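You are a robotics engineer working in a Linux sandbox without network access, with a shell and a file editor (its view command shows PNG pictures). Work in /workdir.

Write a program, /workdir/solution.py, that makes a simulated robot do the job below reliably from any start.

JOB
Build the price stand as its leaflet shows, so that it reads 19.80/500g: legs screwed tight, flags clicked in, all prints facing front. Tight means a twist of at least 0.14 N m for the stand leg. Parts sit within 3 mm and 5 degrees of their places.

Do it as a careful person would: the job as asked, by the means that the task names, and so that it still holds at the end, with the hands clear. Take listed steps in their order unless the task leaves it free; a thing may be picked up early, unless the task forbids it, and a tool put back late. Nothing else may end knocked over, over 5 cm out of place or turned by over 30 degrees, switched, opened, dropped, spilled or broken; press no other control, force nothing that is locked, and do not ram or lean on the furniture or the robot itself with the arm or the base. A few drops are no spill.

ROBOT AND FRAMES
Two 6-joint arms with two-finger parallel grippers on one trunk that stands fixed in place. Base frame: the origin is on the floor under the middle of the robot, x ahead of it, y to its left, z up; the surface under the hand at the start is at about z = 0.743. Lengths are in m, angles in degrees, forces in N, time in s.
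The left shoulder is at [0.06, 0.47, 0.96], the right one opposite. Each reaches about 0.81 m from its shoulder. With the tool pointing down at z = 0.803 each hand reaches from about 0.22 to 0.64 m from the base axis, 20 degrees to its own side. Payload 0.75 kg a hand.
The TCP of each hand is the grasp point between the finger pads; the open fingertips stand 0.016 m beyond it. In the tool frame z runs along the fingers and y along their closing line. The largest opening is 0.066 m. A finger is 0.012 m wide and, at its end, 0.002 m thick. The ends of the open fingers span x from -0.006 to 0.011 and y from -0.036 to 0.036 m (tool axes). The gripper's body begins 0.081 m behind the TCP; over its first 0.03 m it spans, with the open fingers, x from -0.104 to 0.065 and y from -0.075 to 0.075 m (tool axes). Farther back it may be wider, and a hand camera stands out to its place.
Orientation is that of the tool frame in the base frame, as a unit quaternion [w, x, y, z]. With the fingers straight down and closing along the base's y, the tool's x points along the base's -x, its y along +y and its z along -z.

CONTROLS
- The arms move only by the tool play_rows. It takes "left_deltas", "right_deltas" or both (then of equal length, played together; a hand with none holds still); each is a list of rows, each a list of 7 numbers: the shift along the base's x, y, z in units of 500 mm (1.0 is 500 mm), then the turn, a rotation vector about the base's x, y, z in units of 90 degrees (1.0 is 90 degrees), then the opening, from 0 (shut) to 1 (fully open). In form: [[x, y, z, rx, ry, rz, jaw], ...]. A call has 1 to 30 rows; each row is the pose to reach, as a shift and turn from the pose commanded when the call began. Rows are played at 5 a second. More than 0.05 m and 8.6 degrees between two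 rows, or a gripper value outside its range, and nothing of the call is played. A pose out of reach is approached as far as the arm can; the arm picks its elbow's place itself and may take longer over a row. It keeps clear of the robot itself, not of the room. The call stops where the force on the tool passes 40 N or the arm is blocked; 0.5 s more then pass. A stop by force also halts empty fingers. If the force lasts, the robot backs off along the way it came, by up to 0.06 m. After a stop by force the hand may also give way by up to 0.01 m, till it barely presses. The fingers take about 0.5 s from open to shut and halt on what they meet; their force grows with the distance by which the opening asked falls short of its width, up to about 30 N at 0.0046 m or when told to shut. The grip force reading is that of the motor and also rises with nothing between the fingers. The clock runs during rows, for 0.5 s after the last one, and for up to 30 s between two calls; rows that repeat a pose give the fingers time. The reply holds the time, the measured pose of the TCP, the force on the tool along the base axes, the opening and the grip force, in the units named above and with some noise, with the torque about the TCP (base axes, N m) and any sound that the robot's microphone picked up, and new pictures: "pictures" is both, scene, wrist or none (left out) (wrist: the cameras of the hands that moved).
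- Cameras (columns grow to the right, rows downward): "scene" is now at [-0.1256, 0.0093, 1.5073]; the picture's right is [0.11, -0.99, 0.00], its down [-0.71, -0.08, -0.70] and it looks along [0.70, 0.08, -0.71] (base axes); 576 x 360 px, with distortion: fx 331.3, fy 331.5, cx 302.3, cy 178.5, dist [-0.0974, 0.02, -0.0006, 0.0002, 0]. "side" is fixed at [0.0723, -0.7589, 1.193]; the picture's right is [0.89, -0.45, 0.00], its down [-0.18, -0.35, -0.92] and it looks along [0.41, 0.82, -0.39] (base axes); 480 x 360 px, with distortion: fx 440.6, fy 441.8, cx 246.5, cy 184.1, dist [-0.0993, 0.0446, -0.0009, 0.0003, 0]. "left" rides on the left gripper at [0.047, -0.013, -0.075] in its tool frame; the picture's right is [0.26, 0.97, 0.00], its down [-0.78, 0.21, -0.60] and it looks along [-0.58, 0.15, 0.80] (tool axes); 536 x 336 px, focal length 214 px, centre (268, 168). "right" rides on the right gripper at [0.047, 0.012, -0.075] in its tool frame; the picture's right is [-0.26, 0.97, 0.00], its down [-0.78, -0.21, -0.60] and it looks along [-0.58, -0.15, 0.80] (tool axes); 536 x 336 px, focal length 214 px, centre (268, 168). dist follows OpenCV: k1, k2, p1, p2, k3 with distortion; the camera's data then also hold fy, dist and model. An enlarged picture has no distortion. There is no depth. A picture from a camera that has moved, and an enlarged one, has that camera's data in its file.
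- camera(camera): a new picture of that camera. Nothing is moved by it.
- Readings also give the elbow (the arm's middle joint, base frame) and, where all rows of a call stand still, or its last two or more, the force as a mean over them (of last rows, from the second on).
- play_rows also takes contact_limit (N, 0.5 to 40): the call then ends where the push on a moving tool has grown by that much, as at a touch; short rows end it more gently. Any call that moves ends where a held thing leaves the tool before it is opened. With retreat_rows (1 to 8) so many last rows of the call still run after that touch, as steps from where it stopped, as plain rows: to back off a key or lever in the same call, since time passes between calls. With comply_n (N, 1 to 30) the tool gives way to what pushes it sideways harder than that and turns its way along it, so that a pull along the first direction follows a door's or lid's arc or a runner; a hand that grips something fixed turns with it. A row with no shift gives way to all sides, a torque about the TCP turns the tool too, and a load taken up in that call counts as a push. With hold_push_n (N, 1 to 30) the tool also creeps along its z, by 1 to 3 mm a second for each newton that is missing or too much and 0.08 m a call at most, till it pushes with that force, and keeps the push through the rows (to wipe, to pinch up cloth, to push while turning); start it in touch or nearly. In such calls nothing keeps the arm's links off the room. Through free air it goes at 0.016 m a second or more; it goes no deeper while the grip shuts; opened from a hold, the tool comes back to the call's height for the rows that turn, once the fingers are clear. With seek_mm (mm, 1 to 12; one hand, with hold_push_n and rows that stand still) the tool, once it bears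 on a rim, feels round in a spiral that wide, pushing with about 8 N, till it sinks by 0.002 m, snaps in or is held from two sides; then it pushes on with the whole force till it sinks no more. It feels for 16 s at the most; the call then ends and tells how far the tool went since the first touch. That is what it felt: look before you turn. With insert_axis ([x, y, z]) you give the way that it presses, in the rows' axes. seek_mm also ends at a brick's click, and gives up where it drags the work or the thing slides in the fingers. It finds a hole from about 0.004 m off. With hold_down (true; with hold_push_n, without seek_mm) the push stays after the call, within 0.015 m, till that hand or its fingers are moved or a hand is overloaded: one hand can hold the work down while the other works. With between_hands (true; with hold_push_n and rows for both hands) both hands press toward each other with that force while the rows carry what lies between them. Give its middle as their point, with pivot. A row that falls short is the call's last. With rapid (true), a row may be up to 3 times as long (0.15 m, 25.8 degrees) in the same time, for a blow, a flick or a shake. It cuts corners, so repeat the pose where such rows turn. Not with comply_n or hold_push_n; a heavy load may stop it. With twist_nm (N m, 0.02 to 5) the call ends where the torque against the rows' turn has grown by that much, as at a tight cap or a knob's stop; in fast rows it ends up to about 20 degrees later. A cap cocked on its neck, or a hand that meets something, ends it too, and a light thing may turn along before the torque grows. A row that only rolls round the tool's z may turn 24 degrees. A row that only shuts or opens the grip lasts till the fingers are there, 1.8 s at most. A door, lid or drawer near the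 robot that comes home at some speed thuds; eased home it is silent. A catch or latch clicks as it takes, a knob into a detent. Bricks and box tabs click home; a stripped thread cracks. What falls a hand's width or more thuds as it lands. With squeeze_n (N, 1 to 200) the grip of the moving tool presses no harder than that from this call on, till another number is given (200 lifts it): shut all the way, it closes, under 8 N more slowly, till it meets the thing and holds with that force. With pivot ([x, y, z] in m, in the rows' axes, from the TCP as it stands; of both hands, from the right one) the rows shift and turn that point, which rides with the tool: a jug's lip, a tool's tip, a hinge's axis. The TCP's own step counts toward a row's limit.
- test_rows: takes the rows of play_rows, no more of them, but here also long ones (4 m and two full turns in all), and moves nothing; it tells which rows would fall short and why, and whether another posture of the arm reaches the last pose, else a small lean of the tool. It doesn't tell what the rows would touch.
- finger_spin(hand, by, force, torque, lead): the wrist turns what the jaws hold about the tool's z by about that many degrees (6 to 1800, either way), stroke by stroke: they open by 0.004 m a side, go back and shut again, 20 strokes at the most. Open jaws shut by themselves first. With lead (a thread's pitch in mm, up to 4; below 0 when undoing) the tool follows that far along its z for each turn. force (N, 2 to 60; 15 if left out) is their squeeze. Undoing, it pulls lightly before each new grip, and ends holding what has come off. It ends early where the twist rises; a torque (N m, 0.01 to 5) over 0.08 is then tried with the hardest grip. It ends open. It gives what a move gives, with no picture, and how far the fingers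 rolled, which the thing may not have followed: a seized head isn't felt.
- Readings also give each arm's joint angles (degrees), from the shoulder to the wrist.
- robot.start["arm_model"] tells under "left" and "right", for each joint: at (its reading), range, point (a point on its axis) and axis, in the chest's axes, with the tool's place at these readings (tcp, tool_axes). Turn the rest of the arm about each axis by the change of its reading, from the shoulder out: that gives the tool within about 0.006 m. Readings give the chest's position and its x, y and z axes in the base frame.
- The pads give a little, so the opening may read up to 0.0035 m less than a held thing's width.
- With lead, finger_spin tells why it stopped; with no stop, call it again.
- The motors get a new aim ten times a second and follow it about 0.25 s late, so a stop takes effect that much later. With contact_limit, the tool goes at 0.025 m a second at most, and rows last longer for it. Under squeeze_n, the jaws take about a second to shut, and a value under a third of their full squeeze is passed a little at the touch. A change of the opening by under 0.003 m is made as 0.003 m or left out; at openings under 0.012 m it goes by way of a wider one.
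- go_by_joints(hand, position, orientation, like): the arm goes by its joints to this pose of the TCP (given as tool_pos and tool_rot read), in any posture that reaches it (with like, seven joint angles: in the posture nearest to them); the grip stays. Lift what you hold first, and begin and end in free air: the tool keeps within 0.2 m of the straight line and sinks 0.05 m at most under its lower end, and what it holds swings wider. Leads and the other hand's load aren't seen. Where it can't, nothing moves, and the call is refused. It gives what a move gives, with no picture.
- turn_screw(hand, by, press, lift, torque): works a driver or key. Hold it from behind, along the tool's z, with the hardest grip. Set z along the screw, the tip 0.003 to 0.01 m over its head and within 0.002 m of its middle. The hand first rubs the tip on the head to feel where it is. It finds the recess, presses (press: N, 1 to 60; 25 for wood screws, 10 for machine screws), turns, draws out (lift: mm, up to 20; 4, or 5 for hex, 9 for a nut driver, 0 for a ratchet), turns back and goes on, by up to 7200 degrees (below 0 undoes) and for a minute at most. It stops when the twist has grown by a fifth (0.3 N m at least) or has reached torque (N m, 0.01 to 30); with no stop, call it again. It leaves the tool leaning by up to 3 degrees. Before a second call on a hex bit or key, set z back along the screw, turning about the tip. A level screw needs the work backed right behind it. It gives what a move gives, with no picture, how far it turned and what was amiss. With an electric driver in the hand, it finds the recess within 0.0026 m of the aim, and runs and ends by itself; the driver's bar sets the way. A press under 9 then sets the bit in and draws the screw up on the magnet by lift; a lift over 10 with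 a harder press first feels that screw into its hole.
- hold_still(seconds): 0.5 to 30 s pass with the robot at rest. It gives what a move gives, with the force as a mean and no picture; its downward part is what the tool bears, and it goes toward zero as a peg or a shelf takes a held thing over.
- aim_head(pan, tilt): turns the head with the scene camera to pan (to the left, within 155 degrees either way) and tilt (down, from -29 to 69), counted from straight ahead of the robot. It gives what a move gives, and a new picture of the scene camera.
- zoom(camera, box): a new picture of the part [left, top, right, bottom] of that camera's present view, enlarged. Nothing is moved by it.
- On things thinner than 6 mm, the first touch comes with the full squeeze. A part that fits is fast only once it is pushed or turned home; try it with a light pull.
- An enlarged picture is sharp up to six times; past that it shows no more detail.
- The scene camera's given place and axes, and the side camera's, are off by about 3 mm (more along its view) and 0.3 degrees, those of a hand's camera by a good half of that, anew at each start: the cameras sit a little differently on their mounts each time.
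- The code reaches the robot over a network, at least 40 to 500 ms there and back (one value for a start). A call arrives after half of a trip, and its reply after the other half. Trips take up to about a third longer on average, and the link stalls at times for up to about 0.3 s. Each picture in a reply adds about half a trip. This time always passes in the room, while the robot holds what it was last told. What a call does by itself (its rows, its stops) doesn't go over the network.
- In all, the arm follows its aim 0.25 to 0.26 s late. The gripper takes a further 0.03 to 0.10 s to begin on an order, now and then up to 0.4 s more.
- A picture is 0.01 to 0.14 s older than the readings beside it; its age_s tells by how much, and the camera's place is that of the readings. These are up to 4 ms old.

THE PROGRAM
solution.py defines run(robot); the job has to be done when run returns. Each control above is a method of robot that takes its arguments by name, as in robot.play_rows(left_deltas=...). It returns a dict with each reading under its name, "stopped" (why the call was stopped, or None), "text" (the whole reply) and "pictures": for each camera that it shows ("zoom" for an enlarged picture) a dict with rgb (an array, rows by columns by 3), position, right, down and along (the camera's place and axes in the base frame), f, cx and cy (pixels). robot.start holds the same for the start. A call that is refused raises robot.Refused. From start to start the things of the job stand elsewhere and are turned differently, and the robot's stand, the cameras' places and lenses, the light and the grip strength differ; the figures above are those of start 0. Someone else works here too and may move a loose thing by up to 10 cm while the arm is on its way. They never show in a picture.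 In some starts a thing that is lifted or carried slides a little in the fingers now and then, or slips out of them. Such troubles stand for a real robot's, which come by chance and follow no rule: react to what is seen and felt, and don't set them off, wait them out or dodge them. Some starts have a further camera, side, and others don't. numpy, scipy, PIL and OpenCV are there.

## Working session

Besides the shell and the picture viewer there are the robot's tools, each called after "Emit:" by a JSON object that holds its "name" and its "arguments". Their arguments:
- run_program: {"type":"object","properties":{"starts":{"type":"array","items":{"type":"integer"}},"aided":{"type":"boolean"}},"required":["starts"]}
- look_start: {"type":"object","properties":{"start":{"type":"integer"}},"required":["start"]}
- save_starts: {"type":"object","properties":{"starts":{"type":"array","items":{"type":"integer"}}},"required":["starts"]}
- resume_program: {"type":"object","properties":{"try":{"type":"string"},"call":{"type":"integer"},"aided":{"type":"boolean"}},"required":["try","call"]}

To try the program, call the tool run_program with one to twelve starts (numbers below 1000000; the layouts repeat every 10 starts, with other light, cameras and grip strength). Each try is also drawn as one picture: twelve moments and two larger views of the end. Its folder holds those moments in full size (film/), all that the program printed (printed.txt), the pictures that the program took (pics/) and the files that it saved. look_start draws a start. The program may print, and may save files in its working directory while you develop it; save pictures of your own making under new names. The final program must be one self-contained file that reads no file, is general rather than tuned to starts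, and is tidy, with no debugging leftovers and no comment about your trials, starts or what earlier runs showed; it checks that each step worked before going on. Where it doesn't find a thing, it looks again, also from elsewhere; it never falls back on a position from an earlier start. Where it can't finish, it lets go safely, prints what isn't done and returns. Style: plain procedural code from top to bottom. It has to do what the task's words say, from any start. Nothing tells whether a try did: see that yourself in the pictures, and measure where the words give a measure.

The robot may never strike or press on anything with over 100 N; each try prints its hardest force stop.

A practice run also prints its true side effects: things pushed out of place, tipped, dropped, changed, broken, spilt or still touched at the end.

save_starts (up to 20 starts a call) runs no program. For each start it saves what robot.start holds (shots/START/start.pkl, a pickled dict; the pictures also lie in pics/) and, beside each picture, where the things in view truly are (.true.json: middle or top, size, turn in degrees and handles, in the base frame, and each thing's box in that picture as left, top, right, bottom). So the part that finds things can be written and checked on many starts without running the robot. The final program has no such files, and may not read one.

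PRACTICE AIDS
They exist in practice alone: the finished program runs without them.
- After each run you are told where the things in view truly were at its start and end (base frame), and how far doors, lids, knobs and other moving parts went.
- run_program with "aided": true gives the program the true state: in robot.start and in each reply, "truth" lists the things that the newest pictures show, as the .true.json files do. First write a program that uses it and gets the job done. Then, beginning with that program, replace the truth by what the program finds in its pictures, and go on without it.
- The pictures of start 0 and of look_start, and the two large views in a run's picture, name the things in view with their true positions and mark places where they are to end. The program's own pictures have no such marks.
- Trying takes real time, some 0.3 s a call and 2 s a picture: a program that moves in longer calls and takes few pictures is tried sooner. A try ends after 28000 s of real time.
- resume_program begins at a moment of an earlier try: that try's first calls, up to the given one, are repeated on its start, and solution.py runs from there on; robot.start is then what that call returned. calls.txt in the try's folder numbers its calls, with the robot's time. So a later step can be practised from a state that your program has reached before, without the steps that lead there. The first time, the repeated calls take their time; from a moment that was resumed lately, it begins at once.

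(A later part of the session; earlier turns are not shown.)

```bash
cd /workdir && cat src/p5.py
```

```text
# ---------------------------------------------------------------------------- finding things

COUNTS = {"card": 1, "star": 1, "round": 1, "rail": 1, "foot": 1,
          "tile44": 1, "tile30": 8, "tile16": 1, "leg": 2}
BONUS = {"lying": 0.0, "leaning": -0.1}
WORK_AREA = np.array([(x, y, 0.0) for x in (-235, 270) for y in (-370, 370)])


def outline_of(shape):
    """Some of the edge samples of a shape, with its turned parts taken as prisms."""
    edges = [shape["edges"]]
    for x, y, profile in shape["lathes"]:
        for (r0, z0), (r1, z1) in zip(profile, profile[1:]):
            for a in np.arange(12 if z1 - z0 > 3 else 0) * 30:
                out, n1, n2 = rot(np.outer((a + np.array([0, -15, 15])) * DEG, EZ)) @ EX
                edges.append(line((x, y, z0) + r0 * out, (x, y, z1) + r1 * out, n1, n2))
    edges = np.vstack(edges)
    return edges[::len(edges) // (280 if shape["lathes"] else 80)]


OUTLINES = {kind: outline_of(shape) for kind, shape in SHAPES.items()}


def tint(view, colour):
    """How far each pixel has a colour, from 0 to 1."""
    r, g, b = np.moveaxis(view["tones"] ** 2, 2, 0)
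    most = np.maximum(r, g)
    u, v = (g - b) / most, (r - g) / most
    tests = {"yellow": (u - 0.8 * v - 0.25, v + 0.14, 0.33 - v),
             "orange": (u - 0.18, v - 0.33, 0.75 - v), "red": (v - 0.65, 0.18 - u),
             "green": (u - 0.3, -v - 0.48), "steel": (0 * u - 0.02, 0.1 - np.hypot(u, v) / 2),
             "dark": (0.62 - most / np.median(most), 0.25 - np.abs(u), 0.25 - np.abs(v))}
    return np.clip(0.5 + np.min(tests[colour], 0) / 0.1, 0, 1)


def open_pixels(view, names):
    """The pixels that show neither the robot nor the named parts."""
    mask = np.ones(view["rgb"].shape[:2], np.float32)
    for name in names:
        for box in shape_of(name)["boxes"] + np.tile([-1, 1], 3):
            points = [(x, y, z) for x in box[:2] for y in box[2:4] for z in box[4:]]
            pixels, depth = project(view, apply(where(name), points))
            if depth.min() > 10:
                cv2.fillConvexPoly(mask, cv2.convexHull(np.int32(pixels.round())), 0)
    middles, radii = view["balls"]
    for pixel, depth, radius in zip(*project(view, middles), radii):
        if depth > radius + 15:
            cv2.circle(mask, np.int32(pixel).tolist(), int(view["f"] * 1.2 * radius / depth), 0, -1)
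    return mask


def outline_scores(view, kind, T, layers, blur):
    """How well the outlines of a part at these poses lie on edges and enclose its colour."""
    edges, scores = OUTLINES[kind], []
    points, n1, n2 = edges[:, :3], edges[:, 6:9], edges[:, 9:]
    sharp = (n1 * n2).sum(1) < 0.8
    for T in np.array_split(T, len(T) // 2000 + 1):
        eye = apply(inv(T), view["T"][:3, 3])
        one, two = (eye @ n.T > (points * n).sum(1) for n in (n1, n2))
        i, j = np.nonzero((one != two) | (one & sharp))
        on, along, inside = (project(view, apply(T, points + d)[i, j])[0]
                             for d in (0, edges[:, 3:6], -2 * (n1 + n2)))
        within, beyond = (sample(layers, p, cv2.BORDER_CONSTANT) for p in (inside, 2 * on - inside))
        value = edge_agreement(view, on, unit(along - on), blur) + within[:, 0]
        value -= 0.5 * beyond[:, 0] * (one != two)[i, j]
        scores.append(np.bincount(i, within[:, 1] * value, len(T))
                      / np.bincount(i, 0.75 * within[:, 1] + 0.25, len(T)))
    return np.concatenate(scores)


def terrain(points, names):
    """The height of the table, or of the named parts, under each point."""
    heights = np.full(len(points), TABLE_TOP)
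    for T, half in (box for name in names for box in placed_boxes(where(name), shape_of(name)["boxes"])):
        over = (np.abs(apply(T, points)[:, :2]) < half[:2]).all(1)
        heights[over] = np.maximum(heights[over], inv(T)[2, 3] + half[2])
    return heights


def lying_poses(kind):
    """The ways a loose part can rest over the origin, and whether each is a leaning one."""
    tilts = {"leg": (0, 96.6), "foot": (0,), "rail": (0, 90), "card": (90, 70, 45),
             "star": (92,), "round": (92,)}.get(kind, (0, 90, 25, 45, 65))
    ways = [(turn(EY, tilt * DEG), "leaning" if 0 < tilt < 90 else "lying", 360 if tilt % 90 else 180)
            for tilt in tilts]
    ways += [(turn(EX, 90 * DEG), "lying", 180)] * kind.startswith("tile")
    shape, poses = SHAPES[kind], []
    for T, rest, span in ways:
        T = T @ pose(-shape["centre"])
        T = up(-apply(T, shape["edges"][:, :3])[:, 2].min()) @ T
        step = 15 if shape["radius"] < 60 else 6
        poses += [(turn(EZ, a * DEG) @ T, rest) for a in range(0, span, step)]
    return poses


def seats(kind):
    """The holders that a kind of part can sit in, as the parts they belong to and poses there."""
    if kind.startswith("tile"):
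        places = [("board", (x, y, 29)) for x, y in RACK_SLOTS]
        places += [("rail", (POCKET_X, y, RAIL_TOP - POCKET_DEPTH + 28))
                   for y, width in POCKETS.values() if width >= int(kind[4:])]
    elif kind in ("star", "round"):
        places = [(parent, (x, s * y, z)) for s in (-1, 1)
                  for parent, x, y, z in (("board", -125, 60, 16), ("rail", 0, HOLE_Y, RAIL_TOP + 1))]
    else:
        places = {"card": [("board", (140, 0, 1)), ("rail", (SLOT_X, 0, RAIL_TOP - SLOT_DEPTH))],
                  "leg": [("foot", (0, y, FOOT_TOP + 4)) for y in (-STUD_Y, STUD_Y)],
                  "rail": [("foot", (0, 0, FOOT_TOP + LEG_SHOULDER))], "foot": []}[kind]
    yaws = np.arange(0, 180, 12) if kind in ("star", "round") else (0,)
    return [(parent, pose(p) @ turn(EZ, a * DEG)) for parent, p in places for a in yaws if known(parent)]


def heart_of(kind):
    """The point in the midst of a part's colour."""
    return np.array((0, 0, 112.0)) if kind in ("star", "round") else SHAPES[kind]["centre"]


def candidates(view, kind, aim, reach):
    """The best different poses for a part that shows within a reach of a point in the view."""
    shape, layers, scale = SHAPES[kind], layers_for(view, kind), pixels_per_mm(view, aim)
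    step = max(3, shape["radius"] / 12)
    grid = np.meshgrid(*(np.arange(a, b, step) for a, b in WORK_AREA[::3, :2].T), 0)
    grid = np.reshape(grid, (3, -1)).T
    grid[:, 2] = terrain(grid, ["board"] + ["foot"] * known("foot"))
    ray = unit(aim - view["T"][:3, 3])
    grid = grid[np.linalg.norm(np.cross(grid - aim, ray), axis=1) < reach + shape["radius"]]
    busy = 5 * scale * np.linalg.norm(edge_field(view, 0), axis=2) * layers[..., 1]
    seeds = cv2.GaussianBlur(busy if kind == "leg" else layers[..., 0], (0, 0), 3 * scale)
    poses = [where(parent) @ T for parent, T in seats(kind)]
    rests = [parent for parent, _ in seats(kind)]
    for T, rest in lying_poses(kind):
        shows = sample(seeds, project(view, grid + apply(T, heart_of(kind)))[0], cv2.BORDER_CONSTANT) > 0.4
        poses += list(pose(grid[shows]) @ T)
        rests += [rest] * shows.sum()
    poses, rests = np.reshape(poses, (-1, 4, 4)), np.array(rests)
    near = np.linalg.norm(np.cross(apply(poses, heart_of(kind)) - aim, ray), axis=1) < reach
    if not near.any():
        return []
    poses, rests = poses[near], rests[near]
    scores = outline_scores(view, kind, poses, layers, round(max(1, step * scale / 2.5), 1))
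    scores += np.array([BONUS.get(rest, 0.25) for rest in rests]) * (0.3 if kind == "leg" else 1)
    scores += 0.012 * np.minimum(terrain(apply(poses, shape["centre"]), ["board"]), 0)
    order, best = np.argsort(-scores)[:8000], []
    poses, rests, scores = poses[order], rests[order], scores[order]
    hearts, axes = apply(poses, heart_of(kind)), np.abs(poses[:, :3, :3])
    left = np.ones(len(order), bool)
    while left.any() and len(best) < 80:
        k = left.argmax()
        best.append(dict(kind=kind, T=poses[k], score=scores[k], rest=str(rests[k]), heart=hearts[k]))
        left &= ((np.linalg.norm(hearts - hearts[k], axis=1) > 4 * step) | (rests != rests[k])
                 | ((np.abs(axes - axes[k]).max((1, 2)) > 0.4) & (reach < 200)))
    return best


def layers_for(view, kind):
    """For each pixel, whether it has a kind's colour and whether it is still to be explained."""
    grounds = [name for name in ("board", "rail", "foot") if known(name)]
    covers = [name for name in parts if known(name) and name not in grounds]
    free = open_pixels(view, covers + ["rail"] * (kind == "foot" and known("rail")))
    if kind == "leg":
        for name in grounds:
            edges = seen_edges(view, shape_of(name), where(name), [], 3000, False)
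            for pixel in project(view, edges[:, :3])[0]:
                cv2.circle(free, np.int32(pixel.round()).tolist(), 2, 0, -1)
    return np.dstack([tint(view, SHAPES[kind]["colour"]) * free, free]).astype(np.float32)


def settle(view, guess):
    """Refines a candidate in a close view. Returns it with its fit and a mark of its worth."""
    kind, T, shape = guess["kind"], guess["T"], SHAPES[guess["kind"]]
    centre, layers = apply(T, shape["centre"]), layers_for(view, kind)
    size, loose = max(3, shape["radius"] / 15), guess["rest"] in BONUS
    spread = LOOSE * {"lying": (size, size, 0.6, 0.8, 0.8, 8 if size < 4 else 3),
                      "leaning": (4, 4, 2, 10, 10, 10)}.get(guess["rest"], (0.7, 0.7, 0.7, 1, 1, 3))
    prior = np.diag(spread ** 2) + doubt("board" if loose else guess["rest"], view["camera"], centre)
    boxes = screens()

    def score(d, cov):
        blur = float(np.clip(2 ** round(np.log2(pixels_per_mm(view, centre) * np.sqrt(cov[0, 0]) / 3)), 1, 8))
        return (outline_scores(view, kind, twist(d, centre) @ T, layers, blur)
                - 0.004 * (d @ np.linalg.inv(prior) * d).sum(1))

    if loose:
        d = search(score, np.zeros(6), prior, 4, 150)
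        T, centre = twist(d, centre) @ T, centre + d[:3]
        prior = np.diag(np.minimum(spread, LOOSE * (1, 1, 1, 3, 3, 2)) ** 2)
    fit = fit_edges([view], shape, T, centre, prior, boxes)
    if fit is None or (loose and overlap(kind, fit["T"], boxes) > 4):
        return None
    outline = outline_scores(view, kind, fit["T"][None], layers, 1.0)[0]
    hull = cv2.convexHull(np.float32(project(view, apply(fit["T"], shape["corners"]))[0]))
    mark = fit["support"] + outline / (1.2 if kind == "leg" else 2) + BONUS.get(guess["rest"], 0.2)
    return dict(guess, fit=fit, spread=spread, area=cv2.contourArea(hull), mark=mark)


def overlap(kind, T, boxes):
    """How deep a part at pose T would reach into the boxes."""
    points = apply(T, OUTLINES[kind][:, :3])
    return max((half - np.abs(apply(B, points))).min(1).max() for B, half in boxes)


def missing(kind):
    return COUNTS[kind] - sum(part["kind"] == kind and not part["lost"] for part in parts.values())


def find_in(view, kinds, aim):
    """Looks for the missing parts of these kinds in a view, and at each likely spot closely."""
    def best_first(view, aim, reach):
        guesses = [g for kind in kinds if missing(kind) for g in candidates(view, kind, aim, reach)]
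        return sorted(guesses, key=lambda g: -g["score"])

    camera, tried, failures = view["camera"], [], 0
    for spot in best_first(view, aim, 1000):
        kind, shape = spot["kind"], SHAPES[spot["kind"]]
        pixel = project(view, spot["heart"][None])[0]
        reach = 0.6 * shape["radius"]
        if any(np.linalg.norm(pixel - old) < reach * pixels_per_mm(view, spot["heart"]) for old in tried):
            continue
        if failures > 7 or spot["score"] < (0.25 if kind == "leg" else 0.5) or not any(map(missing, kinds)):
            break
        if tried and sample(layers_for(view, kind), pixel)[0, 1] < 0.5 and kind != "leg":
            continue
        tried.append(pixel)
        close = snap(camera, box_round(camera, round_about(apply(spot["T"], shape["centre"]), shape["radius"] + 15)))
        rivals = best_first(close, spot["heart"], reach)
        rivals = [g for k, g in enumerate(rivals) if k < 3 or (g["score"] > rivals[0]["score"] - 0.35 and (
            g["kind"], g["rest"]) not in [(r["kind"], r["rest"]) for r in rivals[:k]])]
        rivals = [r for r in (settle(close, g) for g in rivals) if r]
        best = max(rivals, key=lambda r: r["mark"] + 0.3 * np.log(r["area"]), default=None)
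        if best and best["fit"]["support"] > 0.65 and best["mark"] > 1.25:
            adopt(close, best)
        else:
            failures += 1


def adopt(view, find):
    """Enters a find among the parts, under the first name of its kind that is free."""
    kind, fit, shape = find["kind"], find["fit"], SHAPES[find["kind"]]
    names = [kind] if COUNTS[kind] == 1 else [f"{kind} {k}" for k in range(COUNTS[kind])]
    name = next(name for name in names if name not in parts or parts[name]["lost"])
    T = fit["T"]
    if kind in ("rail", "foot", "card", "star", "round"):
        about = twist(np.r_[0, 0, 0, np.pi * T[:3, 2]], T[:3, 3]) 
        if front_mark(view, name, about @ T) > front_mark(view, name, T):
            T = about @ T
    put_part(name, kind, T, find["spread"], "board" if find["rest"] in BONUS else find["rest"])
    parts[name].update({"prints": np.zeros((len(TILES), 4)), "failed grasps": [], "failed places": []})
    absorb(name, view["camera"], middle(name), inv(view["T"]) @ T, fit["info"], fit["pull"])
    read_tile(view, name, T)


def front_mark(view, name, T):
    """How well a view bears out that a part's front is where pose T has it."""
    shape = SHAPES[name]
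    if name == "foot":
        return T[:3, 0] @ (where(name)[:3, 0] if name in parts else EX)
    if name == "rail":
        fit = fit_edges([view], shape, T, T[:3, 3], np.diag((0.3 * RESTING) ** 2), screens(name))
        return fit["support"] if fit else 0
    facing = -np.sign(apply(inv(T), view["T"][:3, 3])[0])
    if name == "card":
        return facing
    points = [(-2.5 * facing, y, z) for y in range(-12, 13) for z in range(104, 121)]
    colours = sample(view["rgb"], project(view, apply(T, points))[0])
    return facing * ((colours.min(1) > 0.7 * colours.max(1)).mean() - 0.08)


# ---------------------------------------------------------------------------- reading the tiles
# Each tile gathers evidence for every print and for each of the four ways round that it can be.

TILES = {"yuan": "Y", "one": "1", "nine": "9", "point": ".", "eight": "8", "zero": "0",
         "weight": "/500g", "three": "3", "five": "5", "seven": "7"}
FLIPS = [np.eye(4)] + [turn(axis, np.pi) for axis in (EX, EY, EZ)]
FACES = ((pose((-5, 0, 0), np.c_[-EY, EZ, -EX]), 56), (pose((0, 0, 28), np.c_[-EY, EX, EZ]), 10))
YUAN = np.array([[(-9, 21), (0, 7.5)], [(9, 21), (0, 7.5)], [(0, 7.5), (0, -10)],
                 [(-6.5, 5), (6.5, 5)], [(-6.5, -2.3), (6.5, -2.3)]])
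DIGITS = {"1": "gh", "9": "dcabfe", "8": "abfeacd", "0": "abfea", "3": "abdcdfe", "5": "bacdfe", "7": "abf"}
NODES = dict(zip("abcdefgh", [(u, v) for v in (23.5, 7.1, -9.3) for u in (-9.2, 9.2)] + [(0, 23.5), (0, -9.3)]))


def tile_kind(tile):
    return f"tile{POCKETS.get(tile, (0, 30))[1]}"


ROWS = {kind: [k for k, tile in enumerate(TILES) if tile_kind(tile) == kind] for kind in map(tile_kind, TILES)}


def draw_print(tile, height):
    """The ink on a tile's front or on its top end, at two cells a mm."""
    text, front = TILES[tile], height > 10
    ink = np.zeros((10 * height, 10 * int(tile_kind(tile)[4:])), np.uint8)

    def draw(strokes, width):
        pixels = np.array(strokes) * (10, -10) + np.array(ink.shape[::-1]) / 2
        cv2.polylines(ink, np.int32(pixels), False, 255, int(10 * width))

    if text == "Y":
        draw(YUAN if front else 0.21 * (YUAN - (0, 5.5)), 3.2 if front else 1.0)
    elif text == ".":
        draw([[(0, -5 * front)] * 2], 8.5 if front else 3.8)
    elif front and text in DIGITS:
        draw([[NODES[node] for node in DIGITS[text]]], 4.7)
    elif text == "1":
        draw([[(-1.6, 2), (0.2, 3.1), (0.2, -3.1), (-1.8, -3.1), (2, -3.1)]], 1.2)
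    else:
        page = cv2.putText(np.zeros((200, 600), np.uint8), text if front else text.strip("/"),
                           (20, 120), cv2.FONT_HERSHEY_SIMPLEX, 3, 255, 13)
        x, y, w, h = cv2.boundingRect(page)
        size = (310, 110) if front else (200, 70) if len(text) > 1 else (49, 74)
        top, left = (ink.shape[0] - size[1]) // 2, (ink.shape[1] - size[0]) // 2
        ink[top:top + size[1], left:left + size[0]] = cv2.resize(page[y:y + h, x:x + w], size)
    return cv2.resize(ink.astype(np.float32) / 255, None, fx=0.2, fy=0.2, interpolation=cv2.INTER_AREA)


PRINTS = {(tile, height): draw_print(tile, height) for tile in TILES for _, height in FACES}


def face_costs(view, name, face, height):
    """How badly a face that the view shows fits a blank and each print; None if it does not show."""
    kind, eye = parts[name]["kind"], view["T"][:3, 3]
    width, facing = int(kind[4:]), unit(apply(inv(face), eye))[2]
    if facing < 0.2:
        return None
    v, u = np.mgrid[height / 2 - 0.25:-height / 2:-0.5, 0.25 - width / 2:width / 2:0.5]
    points = apply(face, np.c_[u.ravel(), v.ravel(), 0 * u.ravel()])
    pixels = project(view, points)[0].reshape(u.shape + (2,))
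    shows = ~hidden(points, eye, screens(name), view["balls"], 1).reshape(u.shape) & in_frame(view, pixels)
    shows = np.float32(shows & (np.abs(u) < width / 2 - 1) & (np.abs(v) < height / 2 - 0.7))
    green = sample(view["tones"], pixels)[..., 1] ** 2
    kernel = np.ones((1, 17) if height == 10 else (17, 17), np.uint8)
    ink = shows * (1 - green / cv2.morphologyEx(green, cv2.MORPH_CLOSE, kernel))
    blur = [np.hypot(0.5, 1.2 / np.linalg.norm(step - pixels[0, 0])) for step in (pixels[0, 1], pixels[1, 0])]
    blank = (ink ** 2).sum() + 0.06 ** 2 * ink.size
    costs = np.full(len(TILES), blank)
    for k, tile in enumerate(TILES):
        if tile_kind(tile) == kind:
            glyph = cv2.GaussianBlur(PRINTS[tile, height], (0, 0), blur[0], sigmaY=blur[1])
            cross, energy = (cv2.matchTemplate(np.pad(a, 3), b, cv2.TM_CCORR)
                             for a, b in ((ink, glyph), (shows, glyph ** 2)))
            gain = np.clip(cross / (energy + 1e-6), min(facing, 0.45), 0.9)
            costs[k] += (gain ** 2 * energy - 2 * gain * cross).min()
    return blank, costs


def read_tile(view, name, T):
    """Adds what a view shows of a tile's faces to its evidence."""
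    if not name.startswith("tile") or (np.diff(np.sort(parts[name]["prints"][ROWS[parts[name]["kind"]]], None))[-1] > 40):
        return
    for face, height in FACES:
        seen = [face_costs(view, name, T @ flip @ face, height) for flip in FLIPS]
        if any(seen):
            blank = next(blank for blank, _ in filter(None, seen))
            costs = np.transpose([own[1] if own else np.full(len(TILES), blank) for own in seen])
            parts[name]["prints"] -= np.minimum(8 * (costs / costs.min() - 1), 10)


def tile_named(tile):
    """The part that is likeliest to be a tile, turned the way round that its prints show."""
    names = [name for name in parts if parts[name]["kind"] == tile_kind(tile) and known(name)]
    rows = ROWS[tile_kind(tile)]
    table = np.reshape([parts[name]["prints"][rows].max(1) for name in names], (-1, len(rows)))
    for i, j in zip(*linear_sum_assignment(table, maximize=True)):
        if list(TILES)[rows[j]] == tile:
            part, at, cov = parts[names[i]], nodes[names[i]]["at"], state["cov"]
            flip = (part["prints"][rows[j]] + (0.5, 0, 0, 0)).argmax()
            part["prints"] = part["prints"][:, np.arange(4) ^ flip]
            nodes[names[i]]["T"] = nodes[names[i]]["T"] @ FLIPS[flip]
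            cov[at] = adjoint(FLIPS[flip]) @ cov[at]
            cov[:, at] = cov[:, at] @ adjoint(FLIPS[flip]).T
            return names[i]
    return None
```

```bash
cd /workdir && cat src/p6.py
```

```text
# ---------------------------------------------------------------------------- looking round

SEARCH_ORDER = (["card"], ["star"], ["round"], ["rail"], ["foot"], ["tile44", "tile30", "tile16"], ["leg"])
VANTAGES = (((0, 170, 0), ((-0.1, 0.1, 1), (-0.4, 0.3, 1))),
            ((0, -170, 0), ((-0.1, -0.1, 1), (-0.4, -0.3, 1))),
            ((190, 0, 0), ((0.1, 0.3, 1), (0, 0.6, 1), (0, 0, 1), (-0.2, 0.9, 1))),
            ((190, 0, 0), ((0.1, -0.3, 1), (0, -0.6, 1), (-0.2, -0.9, 1))),
            ((0, 0, 0), ((0.3, 0.5, 1), (0.3, -0.5, 1), (0, 0.7, 1), (0, -0.7, 1))),
            ((-120, 0, 0), ((0.3, 0, 1), (0, 0, 1))),
            ((100, 290, 0), ((0, 0, 1), (-0.3, 0, 1))), ((100, -290, 0), ((0, 0, 1), (-0.3, 0, 1))))


def round_about(point, radius):
    return point + radius * np.vstack([np.eye(3), -np.eye(3)])


def look(camera, points, most=6.0, last=None):
    return track_all(snap(camera, box_round(camera, points, most)), last)


def inspect(name, hand):
    """Looks at a part with the head and a hand. False if they show that it is not there."""
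    points = round_about(middle(name), shape_of(name)["radius"] + 12)
    looks = [look(camera, points, 4, name) for camera in ("scene", hand + " camera")]
    return max((supports[name] for supports in looks if name in supports), default=1) > 0.55


def aim_head(point):
    """Turns the head to a point that is given in the robot's base frame."""
    way = point - 1000 * np.array(state["lens"]["scene"]["position"])
    reply = note(state["robot"].aim_head(pan=float(np.arctan2(way[1], way[0]) / DEG),
                                         tilt=float(np.arctan2(-way[2], np.hypot(*way[:2])) / DEG)))
    note_fixed_camera("scene", reply["pictures"]["scene"])


def find_board(near):
    """Looks for the board round a point of the base frame and ties the robot's base to it."""
    before = where("base")
    add_node("base", "board", np.eye(4))
    aim_head(near)
    view = snap("scene", (0, 0) + state["lens"]["scene"]["rgb"].shape[1::-1])
    edges = SHAPES["board"]["edges"]
    edges = edges[(edges[:, 8] > 0.9) & (edges[:, 2] < 13)][::30]

    def score(d, cov):
        T = pose(d[:, :3], rot(d[:, 3:]))
        on, along = (project(view, apply(T, edges[:, :3] + k * edges[:, 3:6]))[0] for k in (0, 1))
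        return edge_agreement(view, on, unit(along - on), 2.0 if cov is None else 1.0).mean(1)

    grid = np.meshgrid(np.arange(-135, 180, 9), np.arange(-270, 270, 9), 0, 0, 0, np.arange(-15, 16, 2.5))
    grid = np.reshape(grid, (6, -1)).T * LOOSE + np.r_[near, 0, 0, 0]
    scores = np.concatenate([score(d, None) for d in np.array_split(grid, 20)])
    cov = np.diag((LOOSE * (6, 6, 6, 0, 0, 1.2)) ** 2)
    tries = np.array([search(score, grid[k], cov, 4, 100) for k in np.argsort(-scores)[:12]])
    d = tries[score(tries, cov).argmax()]
    add_node("base", "board", inv(pose(d[:3], rot(d[3:]))))
    loosen("base", LOOSE * (8, 8, 4, 0.05, 0.05, 1), np.eye(4))
    view["balls"] = robot_balls()
    fit = track(view, "board")
    if not fit or fit["support"] < 0.6:
        nodes["base"]["T"] = before
        return False
    for x in (-90, 90):
        for y in (-140, 140):
            track(snap("scene", box_round("scene", round_about(np.array([x, y, 0]), 130))), "board")
    return True


def look_from(point, directions, distance=290):
    """Takes a free hand's camera to where it sees a point clear of its fingers."""
    options, boxes = [], obstacles()
    for hand in (hand for hand in HANDS if not arms[hand]["held"]):
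        for k, direction in enumerate(unit(np.array(directions, float))):
            across = unit(np.cross(direction, (0.3, 1, 0.1)))
            eye = pose(point + distance * direction, np.c_[across, np.cross(across, direction), -direction])
            eyes = eye @ turn(EZ, np.arange(0, 360, 15) * DEG) @ turn(EX, -14 * DEG)
            tools = eyes @ inv(nodes[hand + " camera"]["T"])
            q = joints_at(hand, tools)
            fine = joint_room(q) > 3 * DEG
            if fine.any():
                room = clearance(hand, q[fine], tool_balls(hand, 10), boxes, False)
                cost = k + np.abs(q[fine] - arms[hand]["q"]).sum(1) / 8 - SIDE[hand] * point[1] / 200
                options += [(c, hand, T) for c, T, r in zip(cost, tools[fine], room) if r > 25]
    for _, hand, T in sorted(options, key=lambda option: option[0])[:4]:
        make_room(hand)
        arms[hand]["jaw"] = 0.0
        if travel(hand, T):
            return hand + " camera"
    return None


def all_in_place():
    """Looks over the board and its loose parts with the head, and marks those that have gone."""
    view = snap("scene", box_round("scene", WORK_AREA))
    fit = track(view, "board")
    if fit and fit["count"] > 100 and fit["support"] < 0.5:
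        state["search"] = True
        return False
    for name in [name for name in parts if known(name) and parent_of(name) == "board"]:
        still = np.diag((0.3 * RESTING) ** 2)
        fit = fit_edges([view], shape_of(name), where(name), middle(name), still, screens(name))
        if fit and fit["support"] < 0.7:
            if look("scene", corners(name), 5, name).get(name, 1) < 0.5:
                lose(name)
    return not state["search"]


def lose(name):
    """Notes that a part is not where it was thought to be, and has to be looked for."""
    if held(name):
        arms[parent_of(name)]["held"] = None
        drop_part(name)
    else:
        parts[name]["lost"] = True
    state["search"] = True


def survey(least=0):
    """Looks for all missing parts: with the head, and then with the hands from other places."""
    for hand in HANDS:
        park(hand)
    fit = track(snap("scene", box_round("scene", WORK_AREA)), "board")
    if not fit or fit["support"] < 0.6:
        find_board(inv(where("base"))[:3, 3])
    all_in_place()
    views = [("scene", WORK_AREA.mean(0), WORK_AREA)] * any(map(missing, COUNTS))
    for k in range(len(VANTAGES) + 1):
        for camera, point, region in views:
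            view = snap(camera, box_round(camera, region))
            track_all(view)
            for kinds in SEARCH_ORDER:
                find_in(view, kinds, point)
        if k == len(VANTAGES) or (k >= least and not any(map(missing, COUNTS))):
            break
        point = np.array(VANTAGES[k][0], float)
        camera = look_from(point, VANTAGES[k][1])
        views = [(camera, point, round_about(point, 170))] * bool(camera)
    state["search"] = False


# ---------------------------------------------------------------------------- taking and putting

def holds(name):
    """Tells whether a part is still between the fingers, and gives it up for lost if not."""
    opening = arms[parent_of(name)]["opening"]
    if opening < max(parts[name]["width"] - 6, 1.5):
        lose(name)
    return name in parts


def grip(name, step):
    """Brings a hand's fingers round a part and shuts them on it."""
    hand, arm, start = step["hand"], arms[step["hand"]], where(name)
    grasp, square = inv(start) @ step["tool"], inv(start) @ step["square"]
    parts[name]["failed grasps"].append((hand, step["tool"]))
    make_room(hand)
    arm["jaw"] = min(step["width"] + 2 * FINGER_GAP, FULL_OPENING)
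    if not travel(hand, step["tool"] @ up(-BACK_OFF)) or not all_in_place():
        return False
    for back in (16, 0, None):
        if not inspect(name, hand):
            lose(name)
        way = joints_at(hand, where(name) @ grasp @ up(-np.array([0.0, 8, 16, 30])))
        if (not known(name) or joint_room(way).min() < -3 * DEG or not step["still right"]()
                or clearance(hand, way, tool_balls(hand, arm["jaw"]), obstacles([name]), False).min() < -1.5):
            break
        if back is None:
            set_jaw(hand, 0)
            if -4.5 < arm["opening"] - step["width"] < 6 and arm["opening"] > 1.5:
                put_part(name, parts[name]["kind"], where(hand) @ inv(square), LOOSE * (1.5, 0.6, 1.5, 2, 4, 2),
                         hand, where(hand) @ pose(FINGERTIP))
                parts[name]["width"] = step["width"]
                arm["held"] = name
                return True
            set_jaw(hand, step["width"] + 2 * FINGER_GAP + 4)
            lose(name)
        elif not slide(hand, where(name) @ grasp @ up(-back)):
            break
    slide(hand, step["tool"] @ up(-BACK_OFF), 8)
    return False


def take(name, step):
    """Grips a part and lifts it; a part that does not come is let go again."""
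    hand, parent = step["hand"], parent_of(name)
    if not grip(name, step):
        return False
    start = where(hand)
    slide(hand, up(LIFT) @ start)
    if not holds(name):
        return False
    if where(hand)[2, 3] < start[2, 3] + LIFT / 2:
        slide(hand, start, learn=False)
        let_go(name, parent)
        return False
    parts[name]["failed grasps"] = []
    inspect(name, hand)
    return True


def best_alike(name, goal):
    """Of the poses that are as good as the goal, the one that suits the holding hand best."""
    hand, options = parent_of(name), alike(parts[name]["kind"], goal)
    widths = np.full(len(options), parts[name]["width"])
    costs = stance_costs(hand, options @ inv(nodes[name]["T"]), widths, obstacles([name]))
    return options[costs.argmin()]


def put(name, parent, place, depth):
    """Lowers the held part into its place, which lies so deep under a rim, and lets it go."""
    hand, shape = parent_of(name), shape_of(name)
    parts[name]["failed places"].append(where(parent) @ place)
    place = inv(where(parent)) @ best_alike(name, where(parent) @ place)
    end = shape["corners"][::2]

    def tool(height):
        return where(parent) @ up(height) @ place @ inv(nodes[name]["T"])

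    def offset():
        return (apply(inv(where(parent)) @ where(name), end) - apply(place, end)).mean(0)

    def watch():
        if not holds(name):
            return False
        loosen(name, LOOSE * (0.2, 0, 0.2, 0, 0.4, 0), where(hand) @ pose(FINGERTIP))
        spot = apply(where(parent) @ up(depth) @ place, end)
        points = np.vstack([round_about(spot.mean(0), 35), spot, corners(name)])
        for camera in ("scene", hand + " camera"):
            look(camera, points, 5, name)
        return True

    make_room(hand)
    arrived = travel(hand, tool(depth + 20))
    if not holds(name) or not arrived or not all_in_place() or not watch():
        return False
    for attempt in range(6):
        for _ in range(3):
            if not slide(hand, tool(depth + 3)) or not watch():
                return False
            if np.hypot(*offset()[:2]) < (0.9 if depth else 3):
                break
        slide(hand, tool(max(depth - 7, -3)), 2.5, learn=False)
        if depth == 0 or not holds(name) or offset()[2] < depth - 3.5:
            break
        turns = np.arange(18) * np.pi / 4
        radii = np.r_[np.linspace(0.5, 2 + attempt / 3, 16), 1, 0]
        ring = pose(np.c_[radii * np.cos(turns), radii * np.sin(turns), 0 * radii]) @ tool(depth - 5)
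        postures = joints_at(hand, ring @ inv(nodes[hand]["T"]))
        if joint_room(postures).min() > -4 * DEG:
            follow(hand, postures, False)
        if parent != "board":
            loosen("foot", RESTING * 0.5)
        if not holds(name) or offset()[2] < depth - 3:
            break
    else:
        slide(hand, tool(depth + 20))
        return False
    if name in parts and depth > 4:
        slide(hand, tool(-4), 3, learn=False)
    if name not in parts or not watch():
        slide(hand, where(hand) @ up(-BACK_OFF), 8)
        return False
    if offset()[2] > max(depth - 4, 4):
        slide(hand, tool(depth + 20))
        return False
    parts[name]["failed places"] = []
    let_go(name, parent)
    return True


def let_go(name, parent):
    hand, arm = parent_of(name), arms[parent_of(name)]
    send({hand: [command_for(hand, arm["q"])]})
    hang(name, parent)
    loosen(name, LOOSE * (0.7, 0.7, 1.5, 1.5, 1.5, 1.5))
    arm["held"] = None
    set_jaw(hand, parts[name]["width"] + 2 * FINGER_GAP)
    slide(hand, where(hand) @ up(-BACK_OFF), 8)
    if not inspect(name, hand):
        lose(name)


# ---------------------------------------------------------------------------- screwing

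def stroke_options(name):
    """The longest clockwise stroke about a leg: its hand and tool poses in the leg's frame."""
    boxes, best = obstacles([name]), (0, None, None)
    yaws = turn(EZ, -np.arange(0, 720, 7.5) * DEG)
    axis = pose(apply(where("foot"), nodes[name]["T"][:3, 3] * (1, 1, 0) + (FOOT_TOP + 1) * EZ))
    for hand in HANDS:
        balls = tool_balls(hand, SCREW_OPENING)
        for tilt in (0, -7, 7, -14, 14, -22, 22, -30, 30):
            tools = yaws @ up(38) @ turn(EY, (180 + tilt) * DEG) @ pose(-FINGERTIP + 5 * EZ)
            q = joints_at(hand, axis @ tools)
            fine = joint_room(q) > 2 * DEG
            if fine.any():
                fine[fine] = clearance(hand, q[fine], balls, boxes, False) > 4
            first = 0
            for k in range(1, len(q)):
                if not (fine[k] and fine[k - 1] and np.abs(q[k] - q[k - 1]).max() < 15 * DEG):
                    first = k
                worth = min(k - first, 32) / (1 + abs(tilt) / 12)
                if worth > best[0] and k - first > 5:
                    best = (worth, hand, tools[first:k + 1])
    return best[1:]


def stroke(hand, postures, push, **options):
    steps = np.diff(np.vstack([arms[hand]["q"], postures]), axis=0)
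    commands = [command_for(hand, q, np.clip(d / (0.05 * DEG), -1, 1), -push * EZ)
                for q, d in zip(postures, steps)]
    return send({hand: commands + commands[-1:]}, **options)


def twist_on(hand):
    """The clockwise twist that a hand keeps up, in N m."""
    replies = [note(state["robot"].hold_still(seconds=0.5)) for _ in range(2)]
    moment = np.mean([reply[hand + "_moment"] for reply in replies], 0)
    return -moment @ links(hand, arms[hand]["q"])[6][:3, 2]


SCREW_OPENING, SCREW_PUSH, TIGHT_TWIST = 30.0, 3.0, 0.22


def screw(name, stud):
    """Turns a leg down its stud till it sits on the foot and bears well over the twist asked for."""
    hand, tools = stroke_options(name)
    if hand is None:
        return False
    arm = arms[hand]

    def axis():
        return pose(apply(where("foot"), (0, stud, FOOT_TOP + 1)))

    make_room(hand)
    arm["jaw"] = SCREW_OPENING
    if not travel(hand, axis() @ tools[0] @ up(-BACK_OFF)) or not all_in_place():
        return False
    tight, turned = False, 0
    while not tight and turned < 2600:
        if not inspect(name, hand):
            lose(name)
        postures = joints_at(hand, axis() @ tools @ inv(nodes[hand]["T"]))
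        if not known(name) or joint_room(postures).min() < -3 * DEG or not slide(hand, axis() @ tools[0]):
            break
        set_jaw(hand, 0)
        if not 13 < arm["opening"] < 21:
            set_jaw(hand, SCREW_OPENING)
            lose(name)
            break
        twist = 0
        if stroke(hand, postures[1:], SCREW_PUSH, twist_nm=0.12):
            for _ in range(4):
                further = axis() @ turn(EZ, -5 * DEG) @ inv(axis()) @ where(hand)
                q = joints_at(hand, further @ inv(nodes[hand]["T"]))
                if twist < TIGHT_TWIST + 0.05 and joint_room(q) > -4 * DEG:
                    stroke(hand, q[None], SCREW_PUSH)
                    twist = max(twist, twist_on(hand))
        k = np.abs(postures[:, 5] - arm["q"][5]).argmin()
        turned += 7.5 * max(k, 20)
        print(name, "stroke", k, len(postures), arm["opening"], nodes[name]["T"][2, 3], twist)
        set_jaw(hand, SCREW_OPENING)
        loosen(name, LOOSE * (0.1, 0.1, 1.2, 0.3, 0.3, 0))
        loosen("foot", RESTING * 1.5)
        if twist > TIGHT_TWIST:
            inspect(name, hand)
            tight = nodes[name]["T"][2, 3] < FOOT_TOP + 1.8
        if not tight:
            follow(hand, postures[k::-1])
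    slide(hand, where(hand) @ up(-BACK_OFF), 8)
    return tight


# ---------------------------------------------------------------------------- clicking the flags in

def click_flags():
    """Pushes both flags down at once, since a push on one end alone would tip the rail."""
    flags = dict(zip(HANDS, ("star", "round") if where("rail")[1, 1] > 0 else ("round", "star")))
    for hand, name in flags.items():
        T = where("rail") @ pose(nodes[name]["T"][:3, 3])
        costs, tools, squares = (each[HANDS.index(hand)] for each in grasp_costs(GRASPS[name], T, obstacles([name])))
        k = costs.argmin()
        step = {"hand": hand, "tool": tools[k], "square": squares[k], "width": 5.0, "still right": lambda: True}
        if not np.isfinite(costs[k]) or not grip(name, step):
            break
        slide(hand, where("rail") @ pose(PLACES[name][1][:3, 3] + 1.5 * EZ) @ inv(T) @ squares[k], 3, learn=False)
    else:
        postures = {hand: arms[hand]["q"] for hand in HANDS}
        for force in range(6, 63, 4):
            if state["snaps"] < 2:
                send({hand: [command_for(hand, q, 0, -force * EZ)] * 2 for hand, q in postures.items()})
                print("push", force, state["snaps"], [(inv(where("rail")) @ where(n))[2, 3] for n in flags.values()])
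        send({hand: [command_for(hand, arms[hand]["q"])] * 2 for hand in HANDS})
    for hand in HANDS:
        if arms[hand]["held"]:
            let_go(arms[hand]["held"], "rail")
    return state["snaps"] >= 2 or all(known(n) and nodes[n]["T"][2, 3] < RAIL_TOP + 0.9 for n in flags.values())
```

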